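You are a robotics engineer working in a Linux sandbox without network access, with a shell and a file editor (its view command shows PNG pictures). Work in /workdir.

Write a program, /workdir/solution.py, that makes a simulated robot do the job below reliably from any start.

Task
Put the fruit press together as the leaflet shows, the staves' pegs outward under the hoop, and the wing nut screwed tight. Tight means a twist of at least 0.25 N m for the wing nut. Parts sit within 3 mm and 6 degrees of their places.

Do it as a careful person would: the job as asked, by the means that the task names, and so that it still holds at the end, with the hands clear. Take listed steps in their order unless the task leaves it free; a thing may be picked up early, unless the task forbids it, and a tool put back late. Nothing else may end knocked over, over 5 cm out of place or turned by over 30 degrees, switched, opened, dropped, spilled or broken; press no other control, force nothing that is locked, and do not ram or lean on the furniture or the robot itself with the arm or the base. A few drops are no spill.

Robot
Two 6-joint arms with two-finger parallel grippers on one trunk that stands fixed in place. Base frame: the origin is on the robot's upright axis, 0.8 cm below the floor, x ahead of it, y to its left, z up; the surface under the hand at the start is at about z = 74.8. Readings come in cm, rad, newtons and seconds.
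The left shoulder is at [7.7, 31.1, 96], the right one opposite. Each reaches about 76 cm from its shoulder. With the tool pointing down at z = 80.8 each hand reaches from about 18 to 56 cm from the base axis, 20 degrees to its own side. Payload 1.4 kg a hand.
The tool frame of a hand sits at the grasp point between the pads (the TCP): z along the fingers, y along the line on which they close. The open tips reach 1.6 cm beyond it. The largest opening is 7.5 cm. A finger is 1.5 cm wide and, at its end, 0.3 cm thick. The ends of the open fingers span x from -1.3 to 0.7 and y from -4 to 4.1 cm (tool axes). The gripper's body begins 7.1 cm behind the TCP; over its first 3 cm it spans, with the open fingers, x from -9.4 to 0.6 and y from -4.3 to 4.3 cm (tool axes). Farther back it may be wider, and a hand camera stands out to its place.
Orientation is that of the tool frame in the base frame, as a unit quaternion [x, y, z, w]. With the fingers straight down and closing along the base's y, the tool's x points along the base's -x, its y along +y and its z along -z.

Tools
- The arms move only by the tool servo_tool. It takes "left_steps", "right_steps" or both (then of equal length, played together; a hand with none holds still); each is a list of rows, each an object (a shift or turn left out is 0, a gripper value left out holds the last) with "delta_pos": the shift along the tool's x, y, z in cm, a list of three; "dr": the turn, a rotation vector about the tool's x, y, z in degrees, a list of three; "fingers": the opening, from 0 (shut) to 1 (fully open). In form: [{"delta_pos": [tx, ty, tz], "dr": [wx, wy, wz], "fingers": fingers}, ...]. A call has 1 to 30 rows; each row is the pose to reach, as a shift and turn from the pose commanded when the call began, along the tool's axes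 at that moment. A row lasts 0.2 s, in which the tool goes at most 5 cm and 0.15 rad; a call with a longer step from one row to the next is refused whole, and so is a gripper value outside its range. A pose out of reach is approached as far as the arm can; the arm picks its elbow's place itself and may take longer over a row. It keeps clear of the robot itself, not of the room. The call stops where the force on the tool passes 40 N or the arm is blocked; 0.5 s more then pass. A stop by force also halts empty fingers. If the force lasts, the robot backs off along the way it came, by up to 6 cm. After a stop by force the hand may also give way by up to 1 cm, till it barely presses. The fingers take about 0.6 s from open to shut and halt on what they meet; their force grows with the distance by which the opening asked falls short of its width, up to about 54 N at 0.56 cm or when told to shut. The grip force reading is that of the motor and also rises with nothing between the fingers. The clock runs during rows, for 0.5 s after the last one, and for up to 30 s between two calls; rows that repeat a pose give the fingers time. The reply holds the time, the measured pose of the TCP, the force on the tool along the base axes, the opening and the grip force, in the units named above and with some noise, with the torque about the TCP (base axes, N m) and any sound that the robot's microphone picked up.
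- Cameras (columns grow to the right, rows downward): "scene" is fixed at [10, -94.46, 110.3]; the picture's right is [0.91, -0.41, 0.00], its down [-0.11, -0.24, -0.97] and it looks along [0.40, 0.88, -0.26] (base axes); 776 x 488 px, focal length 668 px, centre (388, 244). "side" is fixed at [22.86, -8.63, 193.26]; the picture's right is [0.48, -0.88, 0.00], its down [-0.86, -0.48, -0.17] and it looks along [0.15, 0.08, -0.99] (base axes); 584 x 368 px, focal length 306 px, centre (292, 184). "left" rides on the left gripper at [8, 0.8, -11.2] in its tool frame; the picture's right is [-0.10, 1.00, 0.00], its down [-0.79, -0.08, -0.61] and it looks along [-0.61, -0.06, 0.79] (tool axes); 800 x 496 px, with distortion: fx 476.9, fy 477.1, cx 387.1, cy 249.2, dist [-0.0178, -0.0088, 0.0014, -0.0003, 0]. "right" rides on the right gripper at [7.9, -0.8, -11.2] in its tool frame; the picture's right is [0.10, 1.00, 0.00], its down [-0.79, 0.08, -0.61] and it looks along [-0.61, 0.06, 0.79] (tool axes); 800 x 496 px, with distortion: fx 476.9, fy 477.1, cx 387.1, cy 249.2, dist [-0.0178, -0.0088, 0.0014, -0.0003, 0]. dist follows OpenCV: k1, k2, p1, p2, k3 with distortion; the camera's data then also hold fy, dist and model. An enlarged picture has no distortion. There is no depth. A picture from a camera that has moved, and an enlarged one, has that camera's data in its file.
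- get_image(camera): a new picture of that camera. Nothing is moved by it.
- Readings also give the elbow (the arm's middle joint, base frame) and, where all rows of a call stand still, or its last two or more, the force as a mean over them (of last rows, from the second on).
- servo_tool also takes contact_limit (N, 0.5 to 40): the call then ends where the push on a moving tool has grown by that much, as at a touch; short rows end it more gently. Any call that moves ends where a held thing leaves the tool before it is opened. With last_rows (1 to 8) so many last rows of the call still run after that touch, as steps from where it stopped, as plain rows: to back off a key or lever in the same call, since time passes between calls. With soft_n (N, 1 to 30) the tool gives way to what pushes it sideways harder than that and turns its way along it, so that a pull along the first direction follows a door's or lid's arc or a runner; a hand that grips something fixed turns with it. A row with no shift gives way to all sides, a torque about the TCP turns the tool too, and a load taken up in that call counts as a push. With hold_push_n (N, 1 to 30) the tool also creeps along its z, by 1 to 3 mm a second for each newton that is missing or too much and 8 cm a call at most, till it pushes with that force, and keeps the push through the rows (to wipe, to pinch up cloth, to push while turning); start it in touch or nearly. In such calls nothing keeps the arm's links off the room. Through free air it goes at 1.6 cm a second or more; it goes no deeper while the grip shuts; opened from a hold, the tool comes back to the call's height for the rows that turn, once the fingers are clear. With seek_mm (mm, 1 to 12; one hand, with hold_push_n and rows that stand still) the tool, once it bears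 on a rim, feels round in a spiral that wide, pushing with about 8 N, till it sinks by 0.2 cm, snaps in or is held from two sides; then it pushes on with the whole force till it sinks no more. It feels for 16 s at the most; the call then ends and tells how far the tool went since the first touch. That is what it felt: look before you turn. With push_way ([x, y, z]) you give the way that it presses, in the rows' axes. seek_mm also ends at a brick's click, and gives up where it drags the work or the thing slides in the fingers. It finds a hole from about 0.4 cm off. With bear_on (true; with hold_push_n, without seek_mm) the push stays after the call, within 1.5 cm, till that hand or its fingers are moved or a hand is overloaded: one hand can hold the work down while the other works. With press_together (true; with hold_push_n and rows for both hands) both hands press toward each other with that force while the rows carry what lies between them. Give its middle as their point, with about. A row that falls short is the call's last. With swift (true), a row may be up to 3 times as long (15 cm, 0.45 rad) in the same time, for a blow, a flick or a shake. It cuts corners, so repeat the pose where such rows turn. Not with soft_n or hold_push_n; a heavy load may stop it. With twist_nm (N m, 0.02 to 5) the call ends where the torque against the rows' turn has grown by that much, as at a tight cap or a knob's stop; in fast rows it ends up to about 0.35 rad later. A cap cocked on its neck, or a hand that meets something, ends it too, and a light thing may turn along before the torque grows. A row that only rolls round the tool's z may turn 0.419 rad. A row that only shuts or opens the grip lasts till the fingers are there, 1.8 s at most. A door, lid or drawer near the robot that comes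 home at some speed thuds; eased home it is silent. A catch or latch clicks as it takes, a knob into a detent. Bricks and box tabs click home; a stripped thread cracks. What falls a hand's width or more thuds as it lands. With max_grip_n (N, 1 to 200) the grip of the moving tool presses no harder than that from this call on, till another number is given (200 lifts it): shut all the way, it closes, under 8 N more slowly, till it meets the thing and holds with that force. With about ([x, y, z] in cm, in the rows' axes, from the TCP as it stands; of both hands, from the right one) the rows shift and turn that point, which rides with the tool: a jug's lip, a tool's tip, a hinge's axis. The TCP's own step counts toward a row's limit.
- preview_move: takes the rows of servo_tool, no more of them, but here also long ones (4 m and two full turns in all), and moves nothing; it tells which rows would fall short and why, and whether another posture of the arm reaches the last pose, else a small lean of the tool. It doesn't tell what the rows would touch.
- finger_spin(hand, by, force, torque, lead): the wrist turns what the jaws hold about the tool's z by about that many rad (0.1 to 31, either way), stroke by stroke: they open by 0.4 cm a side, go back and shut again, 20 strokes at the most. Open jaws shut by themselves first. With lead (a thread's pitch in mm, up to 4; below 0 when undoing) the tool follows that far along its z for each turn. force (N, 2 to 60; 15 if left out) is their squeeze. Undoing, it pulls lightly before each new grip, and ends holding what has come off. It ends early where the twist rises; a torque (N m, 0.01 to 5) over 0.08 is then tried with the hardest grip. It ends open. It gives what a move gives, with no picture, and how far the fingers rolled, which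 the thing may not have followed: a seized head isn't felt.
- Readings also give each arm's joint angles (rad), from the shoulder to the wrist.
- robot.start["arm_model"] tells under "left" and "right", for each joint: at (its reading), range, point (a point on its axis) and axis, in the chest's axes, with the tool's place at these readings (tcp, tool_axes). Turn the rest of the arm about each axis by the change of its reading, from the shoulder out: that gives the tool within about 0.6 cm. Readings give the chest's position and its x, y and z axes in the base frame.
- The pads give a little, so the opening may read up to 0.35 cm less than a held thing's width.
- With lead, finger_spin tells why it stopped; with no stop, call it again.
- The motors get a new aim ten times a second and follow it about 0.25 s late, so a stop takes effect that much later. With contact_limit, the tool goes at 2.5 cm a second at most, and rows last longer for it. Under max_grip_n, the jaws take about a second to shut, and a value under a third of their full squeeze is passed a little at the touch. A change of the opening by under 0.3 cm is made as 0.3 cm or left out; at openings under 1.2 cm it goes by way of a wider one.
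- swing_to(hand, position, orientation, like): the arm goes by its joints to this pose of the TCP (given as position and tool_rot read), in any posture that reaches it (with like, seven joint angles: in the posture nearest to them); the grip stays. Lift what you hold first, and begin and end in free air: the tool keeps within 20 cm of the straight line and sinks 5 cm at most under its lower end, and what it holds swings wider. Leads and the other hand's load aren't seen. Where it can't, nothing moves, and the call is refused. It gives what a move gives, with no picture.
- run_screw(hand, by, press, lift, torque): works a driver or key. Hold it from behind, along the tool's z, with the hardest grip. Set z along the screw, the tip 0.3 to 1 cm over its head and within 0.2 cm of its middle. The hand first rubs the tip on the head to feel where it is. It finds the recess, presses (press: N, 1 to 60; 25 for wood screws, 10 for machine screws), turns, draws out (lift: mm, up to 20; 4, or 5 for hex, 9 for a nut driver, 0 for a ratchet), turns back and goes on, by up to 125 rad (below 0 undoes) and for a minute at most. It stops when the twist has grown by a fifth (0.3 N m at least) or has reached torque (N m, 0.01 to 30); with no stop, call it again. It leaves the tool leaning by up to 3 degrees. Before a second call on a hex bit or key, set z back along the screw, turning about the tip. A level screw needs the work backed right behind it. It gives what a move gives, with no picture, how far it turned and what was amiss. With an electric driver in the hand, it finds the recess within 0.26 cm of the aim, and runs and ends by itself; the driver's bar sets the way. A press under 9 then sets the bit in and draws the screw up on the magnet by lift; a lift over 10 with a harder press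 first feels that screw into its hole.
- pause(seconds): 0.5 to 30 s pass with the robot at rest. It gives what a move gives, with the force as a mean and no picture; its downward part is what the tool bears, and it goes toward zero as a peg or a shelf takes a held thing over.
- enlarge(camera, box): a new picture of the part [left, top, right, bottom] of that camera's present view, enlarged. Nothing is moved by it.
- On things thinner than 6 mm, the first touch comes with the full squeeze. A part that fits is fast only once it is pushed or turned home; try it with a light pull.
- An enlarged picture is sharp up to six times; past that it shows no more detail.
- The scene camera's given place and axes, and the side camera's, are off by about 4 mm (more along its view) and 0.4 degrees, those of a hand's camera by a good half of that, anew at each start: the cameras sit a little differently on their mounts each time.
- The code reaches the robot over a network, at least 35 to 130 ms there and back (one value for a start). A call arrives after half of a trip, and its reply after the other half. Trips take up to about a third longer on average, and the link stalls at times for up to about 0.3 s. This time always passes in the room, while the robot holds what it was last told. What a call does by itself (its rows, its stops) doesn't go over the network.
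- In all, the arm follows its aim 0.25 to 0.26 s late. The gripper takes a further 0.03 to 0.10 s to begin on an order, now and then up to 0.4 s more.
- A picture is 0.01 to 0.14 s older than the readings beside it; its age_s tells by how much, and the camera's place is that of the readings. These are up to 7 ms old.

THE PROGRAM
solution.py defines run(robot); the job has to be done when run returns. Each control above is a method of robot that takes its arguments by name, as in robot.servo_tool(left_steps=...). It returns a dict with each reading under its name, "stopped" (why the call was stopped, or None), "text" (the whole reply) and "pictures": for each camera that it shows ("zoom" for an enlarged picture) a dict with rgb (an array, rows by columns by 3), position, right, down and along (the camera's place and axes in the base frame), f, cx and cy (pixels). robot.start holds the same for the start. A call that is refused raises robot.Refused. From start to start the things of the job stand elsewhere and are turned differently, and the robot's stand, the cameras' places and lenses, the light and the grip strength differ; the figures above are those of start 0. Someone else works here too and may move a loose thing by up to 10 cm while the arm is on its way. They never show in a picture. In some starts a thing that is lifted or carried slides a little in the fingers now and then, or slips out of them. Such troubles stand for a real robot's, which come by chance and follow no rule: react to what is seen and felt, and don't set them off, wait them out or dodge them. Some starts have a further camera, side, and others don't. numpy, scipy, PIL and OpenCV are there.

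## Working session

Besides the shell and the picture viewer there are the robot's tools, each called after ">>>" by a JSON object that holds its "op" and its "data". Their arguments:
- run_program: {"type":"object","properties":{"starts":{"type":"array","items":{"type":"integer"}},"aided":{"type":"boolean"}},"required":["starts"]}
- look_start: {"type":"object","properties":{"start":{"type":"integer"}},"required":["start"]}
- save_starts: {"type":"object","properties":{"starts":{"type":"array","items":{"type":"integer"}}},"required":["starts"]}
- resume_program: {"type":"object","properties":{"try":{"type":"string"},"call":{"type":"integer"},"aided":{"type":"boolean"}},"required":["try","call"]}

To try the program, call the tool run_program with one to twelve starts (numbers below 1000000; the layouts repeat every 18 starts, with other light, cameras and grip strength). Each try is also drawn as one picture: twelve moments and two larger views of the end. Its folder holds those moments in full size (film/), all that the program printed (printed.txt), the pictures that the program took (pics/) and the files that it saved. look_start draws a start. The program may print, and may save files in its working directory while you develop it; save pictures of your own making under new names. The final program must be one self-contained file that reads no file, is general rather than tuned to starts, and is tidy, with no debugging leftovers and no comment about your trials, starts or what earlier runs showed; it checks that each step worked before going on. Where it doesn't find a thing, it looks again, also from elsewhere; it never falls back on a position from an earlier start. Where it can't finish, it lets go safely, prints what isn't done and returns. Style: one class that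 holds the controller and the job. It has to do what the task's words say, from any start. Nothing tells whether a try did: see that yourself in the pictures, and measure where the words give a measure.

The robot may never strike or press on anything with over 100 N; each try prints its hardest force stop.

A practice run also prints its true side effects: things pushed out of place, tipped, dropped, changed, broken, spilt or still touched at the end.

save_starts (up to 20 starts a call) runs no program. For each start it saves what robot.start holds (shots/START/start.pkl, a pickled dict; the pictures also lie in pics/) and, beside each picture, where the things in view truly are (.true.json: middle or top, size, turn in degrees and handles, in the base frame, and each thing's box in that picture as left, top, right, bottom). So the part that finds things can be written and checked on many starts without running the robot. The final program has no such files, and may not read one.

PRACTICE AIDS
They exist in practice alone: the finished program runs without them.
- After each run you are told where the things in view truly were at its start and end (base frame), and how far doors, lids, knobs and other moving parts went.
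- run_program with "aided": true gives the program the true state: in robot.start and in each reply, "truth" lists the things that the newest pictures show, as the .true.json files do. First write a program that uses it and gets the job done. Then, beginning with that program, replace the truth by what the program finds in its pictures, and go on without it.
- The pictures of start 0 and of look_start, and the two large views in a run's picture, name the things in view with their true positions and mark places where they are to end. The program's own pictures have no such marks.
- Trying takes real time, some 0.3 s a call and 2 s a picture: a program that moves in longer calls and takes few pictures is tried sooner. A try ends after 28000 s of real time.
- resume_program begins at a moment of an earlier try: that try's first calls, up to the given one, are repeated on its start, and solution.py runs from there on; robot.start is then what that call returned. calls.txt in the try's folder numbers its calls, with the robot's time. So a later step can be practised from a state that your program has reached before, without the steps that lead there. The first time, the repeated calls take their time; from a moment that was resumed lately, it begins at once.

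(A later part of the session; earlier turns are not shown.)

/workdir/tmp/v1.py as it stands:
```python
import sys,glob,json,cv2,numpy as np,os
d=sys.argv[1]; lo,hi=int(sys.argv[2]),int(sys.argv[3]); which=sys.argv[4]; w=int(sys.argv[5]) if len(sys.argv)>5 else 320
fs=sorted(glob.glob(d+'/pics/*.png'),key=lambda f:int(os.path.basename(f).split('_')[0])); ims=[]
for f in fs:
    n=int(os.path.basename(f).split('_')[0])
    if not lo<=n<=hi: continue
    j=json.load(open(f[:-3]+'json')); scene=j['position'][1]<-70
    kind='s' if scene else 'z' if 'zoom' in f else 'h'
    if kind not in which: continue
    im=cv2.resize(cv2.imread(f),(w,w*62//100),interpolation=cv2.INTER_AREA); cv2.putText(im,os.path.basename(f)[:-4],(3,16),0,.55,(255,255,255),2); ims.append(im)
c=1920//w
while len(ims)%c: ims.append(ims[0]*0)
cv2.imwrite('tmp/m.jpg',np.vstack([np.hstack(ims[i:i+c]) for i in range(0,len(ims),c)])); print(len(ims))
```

View /workdir/tmp/m.jpg

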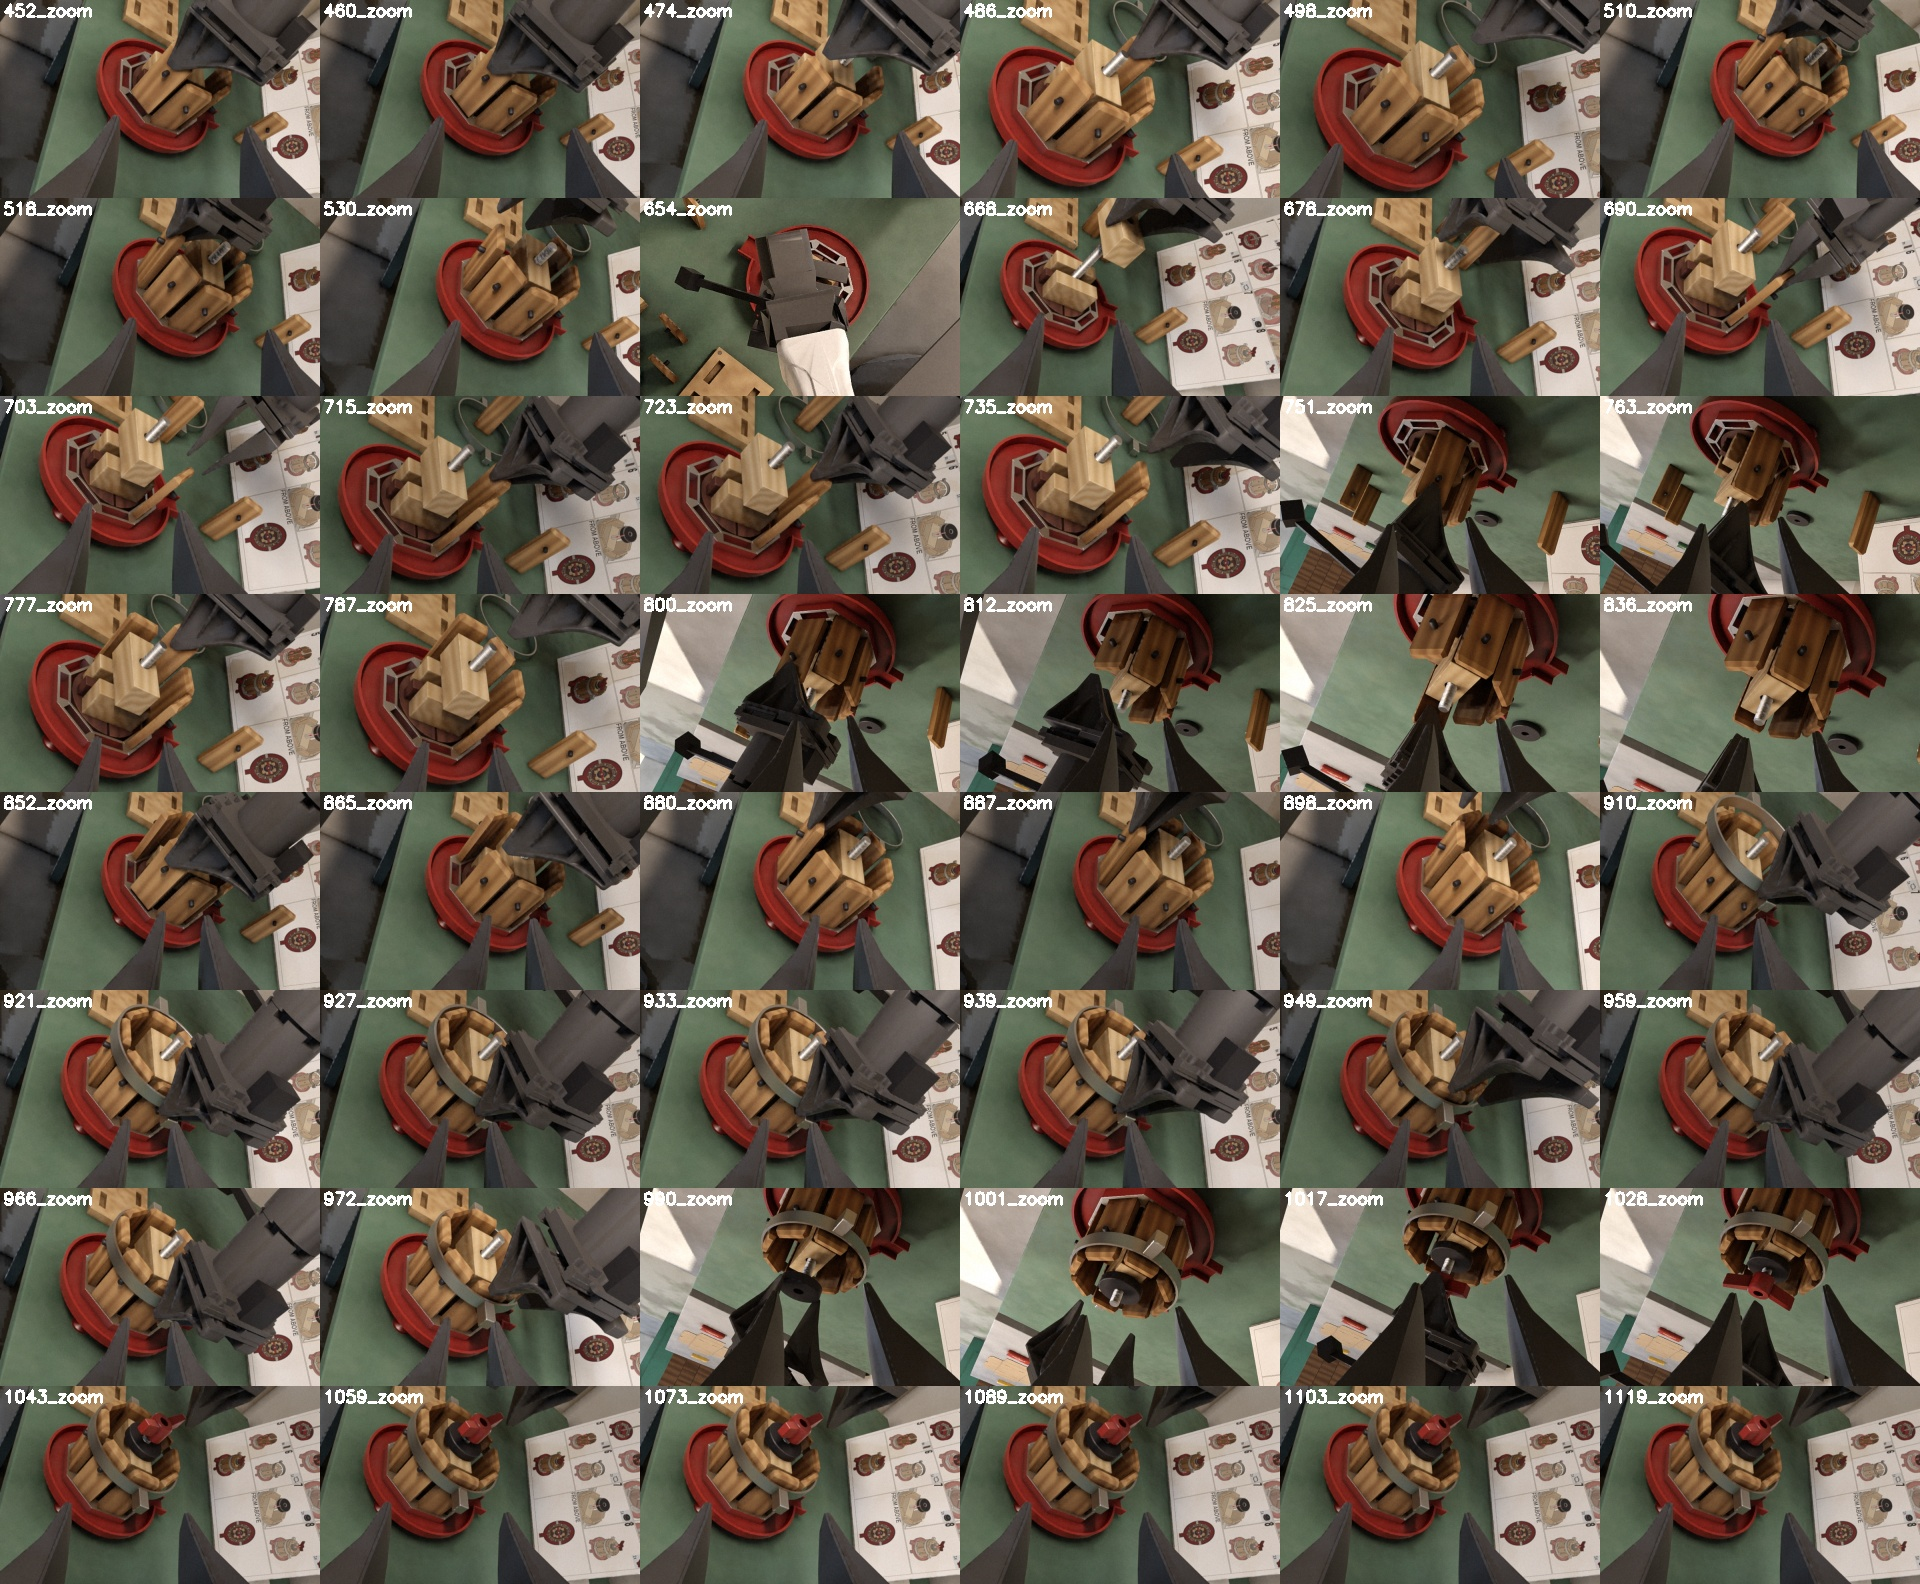

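```bash
cd /workdir; python3 tmp/v1.py runs/077_start338 470 680 h 320; python3 - <<'EOF'
import glob,os
fs=sorted(int(os.path.basename(f).split('_')[0]) for f in glob.glob('/workdir/runs/077_start338/pics/*.png'))
fs=[f for f in fs if f>0]
c=[l.split() for l in open('/workdir/runs/077_start338/calls.txt')]; c=[x for x in c if x[3] in('get_image','enlarge')]
print(len(fs),len(c)); print([(f,x[0],x[1]) for f,x in zip(fs,c) if f in(437,475,499,531,654,668,679,704,899,973,1002)])
EOF
```

```text
48
415 415
[(437, '394', '637.3'), (475, '430', '687.8'), (499, '453', '721.1'), (531, '484', '762.4'), (654, '603', '981.1'), (668, '616', '1004.5'), (679, '627', '1017.8'), (704, '651', '1053.9'), (899, '842', '1333.3'), (973, '915', '1420.2'), (1002, '943', '1461.8')]
```

View /workdir/tmp/m.jpg

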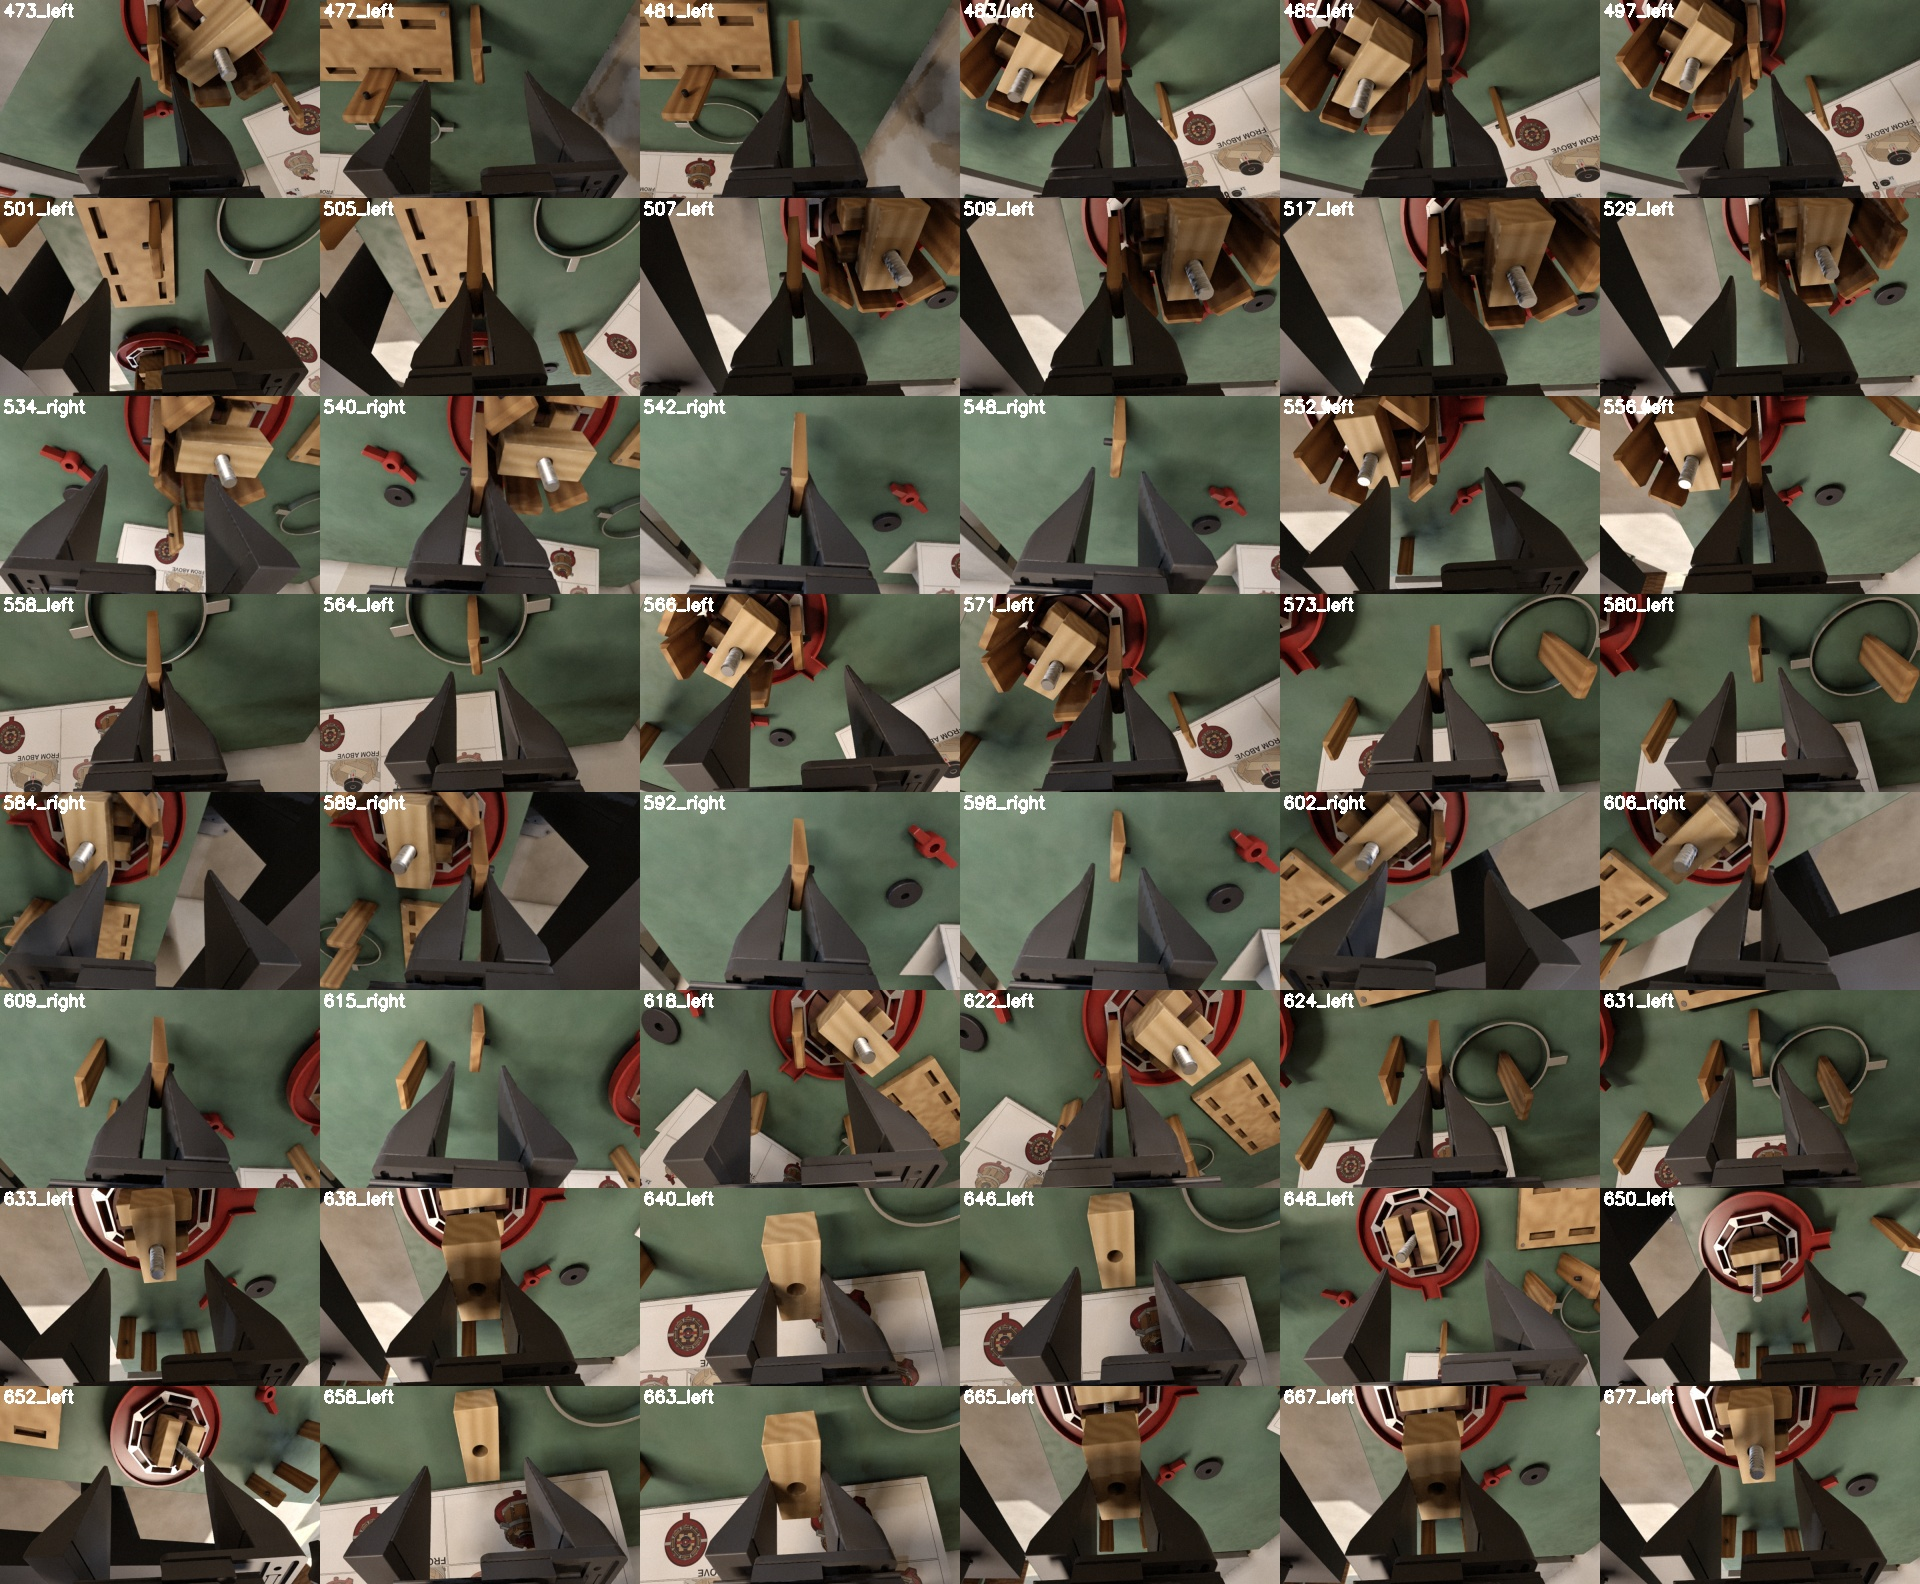

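```bash
cd /workdir; sed -n '/def find_lost/,$p' src/h_find.py; grep -n "^def " src/d_vision.py; sed -n '/^def try_around/,/^def /p' src/d_vision.py;  sed -n '/^def make_view/,/^def /p' src/d_vision.py
```

```text
    def find_lost(self):
        """Finds the parts that aren't where they were thought. Tells whether there were any."""
        parts = [thing for thing in self.things if len(thing.kind.grips.gaps)]
        for part in parts:
            steady = part.parent is None or part.parent is self.pan and not self.pan.unseen
            part.lost |= steady and (part.unseen > 1 + bool(part.parent) or self.doubled(part))
        lost = [part for part in parts if part.lost]
        for part in lost:
            if part.lost:
                self.find_again(part)
        return bool(lost)

    def find_again(self, thing):
        """Looks for a lost part around its last place, then from elsewhere and all over."""
        kind, arm = thing.kind, self.nearer_arm(thing.pose)
        point, views = thing.pose[:3, 3] * (1, 1, 0.3), []
        self.note("LOOK FOR", kind.name, point.round(), thing.unseen, level=0)  # DEV
        tours = [self.circle_round(arm, point, 3), self.circle_round(self.other(arm), point, 2)]
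        for tour in tours * bool(point.any()) + [self.sweep(arm), self.sweep(self.other(arm))]:
            views += self.observed(tour) + self.observed(self.from_outside([point]))
            self.keep("look", views)  # DEV
            sought = [part for part in self.of_kind(kind) if part.lost]
            self.search(kind, views, anyhow=kind is not PAN)
            for part in sought:
                if not part.lost:
                    self.review(best_views(part, views, 4))
                    if kind is STAVE:
                        self.check_peg(part, views)
                    elif kind is PAN:
                        self.check_spout(views)
            if not thing.lost:
                self.note("  found", thing.pose[:3, 3].round(1), thing.pose[2, :3].round(2), np.round(thing.support, 2), level=0)  # DEV
                return
        raise Stuck(f"a {kind.name} can't be found")

22:def tones(colours):
27:def likeness(tone, stuff):
33:def greenest(image):
39:def table_tone(image, green):
46:def camera_pose(picture):
51:def make_view(picture):
65:def altered(thing, /, **changes):
69:def project(view, points):
75:def inside(view, pixels, margin=0):
79:def pick_pixels(image, pixels):
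85:def cropped(view, thing):
96:def blank(view):
102:def render(view, things, under):
139:def visible_edges(view, drawing, thing):
164:def find_steps(view, edges, pixels, reach):
184:def fit_edges(view, frame, edges, doubt):
225:def in_sight(view, points):
233:def evidence(view, stuff):
249:def cell_of(points):
254:def table_top(views):
268:def volume_of(stuff, views, region, top):
288:def guesses_for(kind, volume, stances, count):
321:def best_views(thing, views, count):
329:def try_out(kind, frame, views, spread):
357:def try_around(kind, frame, views, spread):
363:def overlaps(thing, other):
369:def turned_round(rests, size):
def try_around(kind, frame, views, spread):
    """The best of some fits that begin around a frame."""
    return max((try_out(kind, nudged(frame, spread @ step), views, 0.6 * spread)
                for step in GUESSES[:12]), key=lambda guess: guess.merit)


def overlaps(thing, other):
def make_view(picture):
    """A picture, a little smoothed and without distortion."""
    image = np.ascontiguousarray(picture["rgb"])
    f, centre = picture["f"], np.array([picture["cx"], picture["cy"]]) - 0.5
    if picture.get("dist") is not None:
        lens = np.array([[f, 0, centre[0]], [0, picture.get("fy", f), centre[1]], [0, 0, 1]])
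        ideal = np.array([[f, 0, centre[0]], [0, f, centre[1]], [0, 0, 1]])
        maps = cv2.initUndistortRectifyMap(lens, np.array(picture["dist"], float), None, ideal,
                                           image.shape[1::-1], cv2.CV_32FC1)
        image = cv2.remap(image, *maps, cv2.INTER_CUBIC, borderMode=cv2.BORDER_REPLICATE)
    return SimpleNamespace(image=cv2.GaussianBlur(image, (0, 0), 0.7), f=f, centre=centre,
                           size=np.array(image.shape[1::-1]))


def altered(thing, /, **changes):
```

```bash
cd /workdir; cat src/f_state.py | grep -v "# DEV"
```

```text
class Press:
    """The controller and the job."""

    # ------------------------------------------------------------ what is known

    def __init__(self, robot):
        self.robot, self.reply = robot, robot.start
        self.chance = np.random.default_rng(0)
        self.nodes, self.things, self.cameras = [], [], {}
        self.doubt = np.zeros((0, 0))
        self.chest = pose(robot.start["chest position"], np.array(robot.start["chest axes"]).T)
        self.arms = [self.make_arm("left", -1), self.make_arm("right", 1)]
        for name, picture in robot.start["pictures"].items():
            if name not in self.cameras:
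                place = raised(camera_pose(picture), -TABLE_HEIGHT)
                self.cameras[name] = self.add(place, None, MOUNT)
            camera = self.cameras[name]
            camera.table = camera.green = greenest(make_view(picture).image)
        heights = [node.slot.start + 2 for node in self.nodes
                   if node.parent is None and node.local.ndim == 2]
        self.doubt[np.ix_(heights, heights)] += 0.8 ** 2
        self.trunk = SimpleNamespace(pose=self.arms[0].base.local, kind=make_kind(
            "trunk", BLACK, [box(*TRUNK, BLACK)], [block(*np.add(TRUNK, both(1)))], spacing=5))
        for kind in ON_THE_TABLE:
            self.things.append(self.add(np.eye(4), None, np.ones(6), kind=kind, lost=True, fit=None,
                                        unseen=0, fumbled=0, mended=0, peg=0, leeway=0.72))
        self.pan, self.table = self.things[0], np.zeros(CELLS[:2])
        self.middle = (CORNER + CELL * CELLS / 2) * (1, 1, 0)
        self.space = self.middle + FIRST_SPACE
        self.read(robot.start)

    def make_arm(self, name, side):
        """An arm, with the ways in which it may truly stand otherwise than it reads."""
        start = self.robot.start
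        chain = make_chain(start["arm_model"][name])
        arm = SimpleNamespace(
            name=name, side=side, chain=chain, joints=chain.at, command=chain.at, in_step=True,
            gap=-1.0, load=None, links=[], force=np.zeros(3), friction=np.outer((-1, 1), FRICTION),
            base=self.add(raised(self.chest, -TABLE_HEIGHT), None,
                          [0.8, 0.5, 0.5, 0.008, 0.015, 0.008]),
            offsets=self.add(np.zeros(6), None, [0.012] * 3 + [0.045] * 3),
            flex=self.add(np.array([0, 0.04, 0.1, 0.4, 0.5, 0]) * DEG, None,
                          np.array([0.001, 0.04, 0.08, 0.3, 0.4, 0.1]) * DEG),
            play=self.add(np.zeros(6), None, PLAY))
        for link, begin, end, radius in chain.rods:
            span = -0.8 * radius, length(end - begin) + 0.8 * radius
            kind = make_kind("link", BLACK, [lathe([(radius, z) for z in span], 8, BLACK)],
                             [column(radius, span)], spacing=3)
            arm.links.append(SimpleNamespace(kind=kind, link=link,
                                             local=facing(begin, end - begin, (0.3, 0.5, 0.8))))
        mount = inverse(self.reading(start, name)) @ camera_pose(start["pictures"][name])
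        arm.camera = self.cameras[name] = self.add(mount, arm, [0.2] * 3 + [0.004] * 3)
        return arm

    def add(self, local, parent, spread, **more):
        """Adds six unknowns to the filter: a pose against a parent, or a plain vector."""
        first = len(self.doubt)
        node = SimpleNamespace(local=local, parent=parent, slot=slice(first, first + 6), **more)
        self.nodes.append(node)
        self.doubt = np.pad(self.doubt, (0, 6))
        self.loosen(node, spread)
        return node

    def loosen(self, node, spread, about=None):
        """Allows that a node has moved by about so much; it turns about a point of its parent."""
        shifts = np.diag(spread) if about is None else lever(node.local[:3, 3] - about) * spread
        self.doubt[node.slot, node.slot] += shifts @ shifts.T

    def attach(self, thing, parent, frame, spread):
        """Starts afresh on a thing: it is at frame and moves with parent."""
        self.doubt[thing.slot], self.doubt[:, thing.slot] = 0, 0
        thing.parent, thing.unseen = parent, 0
        thing.local = frame if parent is None else inverse(parent.pose) @ frame
        self.loosen(thing, spread)
        self.locate(thing)

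    def locate(self, node):
        """Works out a node's pose, and how that depends on the unknowns."""
        frame, node.slopes = np.eye(4), np.zeros((6, len(self.doubt)))
        if node.parent is not None:
            frame = node.parent.pose
            node.slopes = lever(frame[:3, :3] @ node.local[:3, 3]) @ node.parent.slopes
        node.slopes[:, node.slot] = np.kron(np.eye(2), frame[:3, :3])
        node.pose = frame @ node.local

    def bend(self, arm, joints):
        """By how much the joints truly stand beyond their readings."""
        flex = arm.flex.local * weight_torques(arm.chain, joints)
        return arm.offsets.local + arm.play.local + flex

    def refresh(self):
        for arm in self.arms:
            self.locate(arm.base)
            base, joints = arm.base.pose, arm.joints + self.bend(arm, arm.joints)
            moves = base @ link_moves(arm.chain, joints)
            arm.pose = moves[5] @ arm.chain.tool
            for link in arm.links:
                link.pose = moves[link.link] @ link.local
            by_joint = np.kron(np.eye(2), base[:3, :3]) @ jacobian(arm.chain, joints)
            arm.slopes = lever(arm.pose[:3, 3] - base[:3, 3]) @ arm.base.slopes
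            arm.slopes[:, arm.offsets.slot] = arm.slopes[:, arm.play.slot] = by_joint
            arm.slopes[:, arm.flex.slot] = by_joint * weight_torques(arm.chain, arm.joints)
        for node in [*self.cameras.values(), *self.things]:
            self.locate(node)

    @staticmethod
    def reading(reply, name):
        return pose(reply[name + "_position"],
                    Rotation.from_quat(reply[name + "_tool_rot"]).as_matrix())

    def read(self, reply):
        """Takes over the readings of a reply."""
        self.reply = reply
        for arm in self.arms:
            joints = backward(arm.chain, inverse(self.chest) @ self.reading(reply, arm.name))
            kept, arm.joints = np.exp(-np.abs(joints - arm.joints).max() / 0.6), joints
            arm.play.local = arm.play.local * kept
            self.doubt[arm.play.slot] *= kept
            self.doubt[:, arm.play.slot] *= kept
            self.loosen(arm.play, PLAY * np.sqrt(1 - kept ** 2))
            if abs(reply[arm.name + "_width"] - arm.gap) > 0.015:
                arm.gap = reply[arm.name + "_width"]
                arm.kind = SimpleNamespace(shape=gripper_shape(arm.gap, arm.side), size=15,
                                           blocks=HAND_BLOCKS)
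        self.refresh()

    def of_kind(self, kind):
        return [thing for thing in self.things if thing.kind is kind]

    def known(self):
        """The things whose places are known."""
        return [thing for thing in self.things
                if not thing.lost and not (thing.parent is self.pan and self.pan.lost)]

    def scenery(self, *left_out):
        """All that may stand in the way, the robot included."""
        things = self.known() + [self.trunk]
        things += [body for arm in self.arms if not among(arm, left_out)
                   for body in [arm] + arm.links]
        return [thing for thing in things if not among(thing, left_out)]

    # ------------------------------------------------------------ seeing

    def in_front_of(self, camera, *left_out):
        return self.scenery(camera.parent, *left_out) + [camera.parent] * bool(camera.parent)

    def view_of(self, name, picture):
        view, camera = make_view(picture), self.cameras[name]
        tone = table_tone(view.image, camera.green)
        if tone is not None:
            camera.table = tone
        return self.posed(altered(view, camera=camera, table=camera.table, reply=self.reply))

    def posed(self, view):
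        """Notes in a view where its camera and the robot's links are."""
        view.pose = view.camera.pose
        view.robot = [altered(body) for body in self.in_front_of(view.camera, *self.things)]
        return view

    def picture(self, name):
        return self.view_of(name, self.robot.get_image(camera=name)["pictures"][name])

    def close_up(self, name, point, height):
        """An enlarged view, some cm high, about a point; None where the camera can't see that."""
        whole = self.robot.start["pictures"][name]
        size = np.array(whole["rgb"].shape[1::-1])
        lens = SimpleNamespace(pose=self.cameras[name].pose, f=whole["f"], size=size,
                               centre=np.array([whole["cx"], whole["cy"]]))
        pixel, depth = project(lens, point)
        if depth < 5 or not inside(lens, pixel):
            return None
        half = size * np.clip(height * lens.f / depth / size[1], 1 / 6, 0.9) / 2
        middle = np.clip(pixel, half, size - half)
        window = np.rint(np.r_[middle - half, middle + half]).astype(int).tolist()
        return self.view_of(name, self.robot.enlarge(camera=name, box=window)["pictures"]["zoom"])

    def draw(self, view, *left_out):
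        view.pose = view.camera.pose
        return render(view, self.in_front_of(view.camera, *left_out), blank(view))

    def against(self, thing, camera):
        """The doubt about a thing's pose against a camera, and how it is tied to the unknowns."""
        slopes = thing.slopes - lever(thing.pose[:3, 3] - camera.pose[:3, 3]) @ camera.slopes
        ties = self.doubt @ slopes.T
        return slopes @ ties + np.diag([1e-4] * 3 + [1e-7] * 3), ties

    def match(self, view, thing, edges):
        """Fits a thing's edges in a view, as far off as the filter allows."""
        view.pose = view.camera.pose
        doubt, ties = self.against(thing, view.camera)
        return altered(fit_edges(view, thing.pose, edges, doubt), doubt=doubt, ties=ties)

    def learn(self, fit):
        """The filter's update for a fit."""
        gain = fit.ties @ inverse(np.eye(6) + fit.information @ fit.doubt)
        change, settled = gain @ fit.pull, gain @ fit.information @ fit.ties.T
        self.doubt -= (settled + settled.T) / 2
        for node in self.nodes:
            step = change[node.slot]
            node.local = nudged(node.local, step) if node.local.ndim == 2 else node.local + step
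        self.refresh()

    def observe(self, view, last=None):
        """Learns from all that shows in a view. Each thing gets its fit, or None if hidden."""
        for rough in (True, True, False):
            drawing, fits = self.draw(view), []
            shown = [(thing, visible_edges(view, drawing, thing)) for thing in self.known()]
            shown.sort(key=lambda pair: (pair[0] is last, -len(pair[1].points)))
            before = self.doubt.copy()
            for thing, edges in shown:
                thing.fit = self.match(view, thing, edges) if len(edges.points) > 20 else None
                if thing.fit and thing.fit.support > FOUND:
                    self.learn(thing.fit)
                    fits.append(length(thing.fit.step[:3]) + 4 * length(thing.fit.step[3:]))
            if not rough or max(fits, default=0) < 0.5:
                break
            self.doubt += 0.15 * (before - self.doubt)
        for thing, _ in shown:
            if thing.fit and thing.fit.weight > 0.15:
                thing.unseen = thing.unseen + 1 if thing.fit.support < 0.3 else 0
        self.posed(view)
```

```bash
cd /workdir; sed -n 96,224p src/d_vision.py; sed -n 321,356p src/d_vision.py; sed -n '/def prepare/,/def /p' src/h_find.py;  sed -n '/def laden/,/def /p' src/h_find.py
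```

```text
def blank(view):
    return SimpleNamespace(nearness=np.full(view.size[::-1], 1e-3, np.float32),
                           face_at=np.zeros(view.size[::-1], np.int16),
                           owners=[0], stuffs=[TABLE], normals=[UP])


def render(view, things, under):
    """Adds things to a drawing, which has each pixel's nearness (1 / depth) and face."""
    nearness, face_at = under.nearness.copy(), under.face_at.copy()
    columns, rows = ((np.arange(n) - c).astype(np.float32) for n, c in zip(view.size, view.centre))
    owners, stuffs, normals = [under.owners], [under.stuffs], [under.normals]
    first = len(under.owners)
    for thing in things:
        shape = thing.kind.shape
        pixels, depths = project(view, apply(thing.pose, shape.corners))
        if depths.max() < 1 or (pixels.max(0) < 0).any() or (pixels.min(0) > view.size).any():
            continue
        frame = inverse(view.pose) @ thing.pose
        outward = shape.normals @ frame[:3, :3].T
        offsets = (outward * apply(frame, shape.anchors)).sum(1)
        for k in np.flatnonzero(offsets < -1e-3):
            outline, depth = pixels[shape.faces[k]], depths[shape.faces[k]].tolist()
            left, top = np.maximum(outline.min(0), 0).astype(int)
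            right, bottom = np.minimum(outline.max(0) + 2, view.size).astype(int)
            if left >= right or top >= bottom or min(depth) < 2:
                continue
            mask = np.zeros((bottom - top, right - left), np.uint8)
            cv2.fillPoly(mask, [np.rint((outline - (left, top)) * 16).astype(np.int32)], 1, shift=4)
            a, b, c = (outward[k] / offsets[k] / (view.f, view.f, 1)).tolist()
            plane = np.clip(a * columns[left:right] + c + b * rows[top:bottom, None],
                            1 / max(depth), 1 / min(depth))
            window = np.s_[top:bottom, left:right]
            front = mask.view(bool) & (plane > nearness[window])
            np.copyto(nearness[window], plane, where=front)
            face_at[window][front] = first + k
        owners.append([id(thing)] * len(shape.faces))
        stuffs.append(shape.stuffs)
        normals.append(shape.normals @ thing.pose[:3, :3].T)
        first += len(shape.faces)
    return SimpleNamespace(nearness=nearness, face_at=face_at, owners=np.concatenate(owners),
                           stuffs=np.concatenate(stuffs), normals=np.concatenate(normals))


def visible_edges(view, drawing, thing):
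    """The edge points of a thing that should show, with the materials on either side."""
    shape = thing.kind.shape
    eye = apply(inverse(thing.pose), view.pose[:3, 3])
    front = np.einsum("nij,nj->ni", shape.sides, eye - shape.points) > 0
    sharp = (shape.sides[:, 0] * shape.sides[:, 1]).sum(1) < 0.6
    chosen = np.flatnonzero((front[:, 0] != front[:, 1]) | (sharp & front.all(1)))
    points = shape.points[chosen]
    pixels, depths = project(view, apply(thing.pose, points))
    run = project(view, apply(thing.pose, points + 0.01 * shape.ways[chosen]))[0] - pixels
    across = unit(run[:, ::-1] * (1, -1))
    keep = inside(view, pixels, 4) & (depths > 2) & (length(run) * depths / view.f > 0.002)
    beside = pixels[:, None] + np.array([-1.6, 1.6, -4, 4])[:, None] * across[:, None]
    faces = pick_pixels(drawing.face_at, beside)
    gaps = 1 / pick_pixels(drawing.nearness, beside) - depths[:, None]
    own = drawing.owners[faces] == id(thing)
    keep &= (gaps[:, :2].max(1) > -0.05 - 2 * depths / view.f) & own[:, :2].any(1)
    keep &= ~(~own & (gaps < -0.6)).any(1)
    stuffs, normals = drawing.stuffs[faces[:, :2]], drawing.normals[faces[:, :2]]
    keep &= (stuffs[:, 0] != stuffs[:, 1]) | ((normals[:, 0] * normals[:, 1]).sum(1) < 0.85)
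    return SimpleNamespace(points=points[keep], across=across[keep], stuffs=stuffs[keep],
                           index=chosen[keep],  # DEV
                           own=own[keep, :2], share=keep.sum() / max(len(keep), 1))


def find_steps(view, edges, pixels, reach):
    """Across each edge point, within reach pixels: where the colour steps, and how aptly."""
    offsets = np.arange(-reach - 3, reach + 4)
    line = pixels[:, None] + offsets[:, None] * edges.across[:, None]
    along = (edges.across[:, ::-1] * (1, -1))[:, None]
    values = sum(cv2.remap(view.image, (line + k * along).astype(np.float32), None,
                           cv2.INTER_LINEAR, borderMode=cv2.BORDER_REPLICATE) / np.float32(3)
                 for k in (-1.5, 0, 1.5))
    tone, slope = tones(values) - view.table, length(values[:, 2:] - values[:, :-2])
    before, here, after = slope[:, 1:-3], slope[:, 2:-2], slope[:, 3:-1]
    contrast = here / (length(values[:, 3:-3]) + 40)
    vague = 0.1 + 0.4 * np.clip(np.abs(tone[..., 0] + 0.05) / 0.6 - 1.1, 0, 1)
    suits = [np.maximum(likeness(tone[:, window], edges.stuffs[:, [side]]) ** 0.6,
                        vague[:, window] + 0.17 * ~edges.own[:, [side]])
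             for side, window in enumerate((np.s_[1:-5], np.s_[5:-1]))]
    worth = contrast ** 2 / (contrast ** 2 + 0.08 ** 2) * np.minimum(suits[0] * suits[1] * 2, 1)
    shift = 0.5 * (after - before) / np.maximum(2 * here - before - after, 1e-3)
    return offsets[3:-3] + np.clip(shift, -0.5, 0.5), worth * ((here >= before) & (here > after))


def fit_edges(view, frame, edges, doubt):
    """Fits the edges of a thing at frame, whose place against the camera has covariance doubt.

    Gives the step that the thing should take, what the picture alone says of it (an information
    matrix and vector), and the share of the edges that were found.
    """
    points = apply(frame, edges.points)
    pixels, depths = project(view, points)
    inward = -((pixels - view.centre) * edges.across).sum(1)
    push = (np.c_[view.f * edges.across, inward] / depths[:, None]) @ view.pose[:3, :3].T
    slopes = np.c_[push, np.cross(points - frame[:3, 3], push)]
    grain = max(1.0, 0.035 * view.f / depths.mean())
    unsure = np.percentile(np.sqrt(((slopes @ doubt) * slopes).sum(1)), 90)
    reach = int(min(2.5 * unsure + 3 * grain + 1, 60))
    places, worth = find_steps(view, edges, pixels, reach)
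    root, trust, step = np.linalg.cholesky(doubt), inverse(doubt), np.zeros(6)
    some, scale = np.arange(0, len(points), len(points) // 200 + 1), 1.2
    while scale * unsure > 1.5 * grain:
        blur = max(grain, scale * unsure / 4)
        field = ndimage.gaussian_filter1d(worth[some], blur, axis=1, mode="constant") * 2.5 * blur
        field = np.pad(field / (field + 0.5), ((0, 0), (1, 1)))
        tries = step + scale * GUESSES @ root.T
        cells = np.clip(tries @ slopes[some].T + reach + 1.5, 0, 2 * reach + 2).astype(int)
        merit = field[np.arange(len(some)), cells].mean(1)
        merit = merit - 0.003 * ((tries @ trust) * tries).sum(1)
        step, scale = tries[merit.argmax()], scale * 0.6
    for blur in np.array([2, 1.5, 1.2, 1, 1]) * grain:
        belief = worth * np.exp(-0.5 * ((places - (slopes @ step)[:, None]) / blur) ** 2)
        found = 1.25 * belief.max(1) / (belief.max(1) + 0.25)
        weighted = slopes.T * found / blur ** 2 / max(3, found.sum() / 80)
        information = weighted @ slopes
        pull = weighted @ places[np.arange(len(points)), belief.argmax(1)]
        step = np.linalg.solve(information + trust, pull)
    plain = np.where(edges.stuffs[:, 0] == edges.stuffs[:, 1], 0.25, 1)
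    peg = (found - 0.4) @ (edges.own & (edges.stuffs == PEG)).any(1) / 20
    return SimpleNamespace(step=step, information=information, pull=pull, peg=peg,
                           found=found, miss=places[np.arange(len(points)), belief.argmax(1)], slopes=slopes,  # DEV
                           support=np.average(found, weights=plain),
                           weight=edges.share * plain.mean())


def best_views(thing, views, count):
    """The views that show most of a thing."""
    def worth(view):
        share = in_sight(view, apply(thing.pose, thing.kind.outline))[1].mean()
        return (share - 0.15) * min(view.f / apart(view.pose, thing.pose)[0], 12)
    return [view for view in sorted(views, key=worth)[:-count - 1:-1] if worth(view) > 0]


def try_out(kind, frame, views, spread):
    """Fits a guess to views. Its merit grows with all that the views confirm of it."""
    guess = SimpleNamespace(kind=kind, pose=frame, views=views, spread=spread)
    wobble = np.diag([0.2] * 3 + [0.005] * 3) ** 2
    for scale in (1, 0.6, 0.3):
        doubt, results = spread @ spread.T * scale ** 2, [(0, 1e-3, 0)]
        for view in (cropped(view, guess) for view in views):
            riders = [altered(rider, pose=guess.pose @ rider.local) for rider in kind.riders]
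            drawing = render(view, [guess] + riders, view.drawing)
            edges = visible_edges(view, drawing, guess)
            if len(edges.points) > 20:
                fit = fit_edges(view, guess.pose, edges, doubt + wobble)
                gain = doubt @ inverse(np.eye(6) + fit.information @ (doubt + wobble))
                guess.pose = nudged(guess.pose, gain @ fit.pull)
                doubt = doubt - gain @ fit.information @ doubt
                covered = drawing.owners[drawing.face_at[::2, ::2]] == id(guess)
                colour = evidence(view, kind.stuff)[covered].sum() / (covered.sum() + 1)
                results.append((fit.support + 0.3 * min(colour - 0.3, 0), fit.weight, fit.peg))
        supports, weights, pegs = np.transpose(results)
        guess.peg = pegs @ (supports > FOUND)
        guess.pegs = pegs[1:] * (supports[1:] > FOUND)  # DEV
        guess.support = np.average(supports, weights=weights)
        guess.merit = (supports - 0.35) @ weights
        if guess.support < 0.5 - 0.2 * scale:
            break
    return guess


    def prepare(self, views, *left_out):
        """Draws into views all that is known, so that a search attends to the rest."""
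        known = [thing for thing in self.known()
                 if not among(thing, left_out) and not among(thing.parent, left_out)]
        for view in views:
            view.drawing = render(view, view.robot + known, blank(view))

    def laden(self, kind):
    def laden(self, kind):
        """A kind as it now looks: the pan with the parts that ride in it."""
        riders = [part for part in self.things if part.parent is self.pan and not part.lost]
        return altered(kind, riders=riders) if kind is PAN else kind

    def likely_poses(self, kind, views, stances, count):
```

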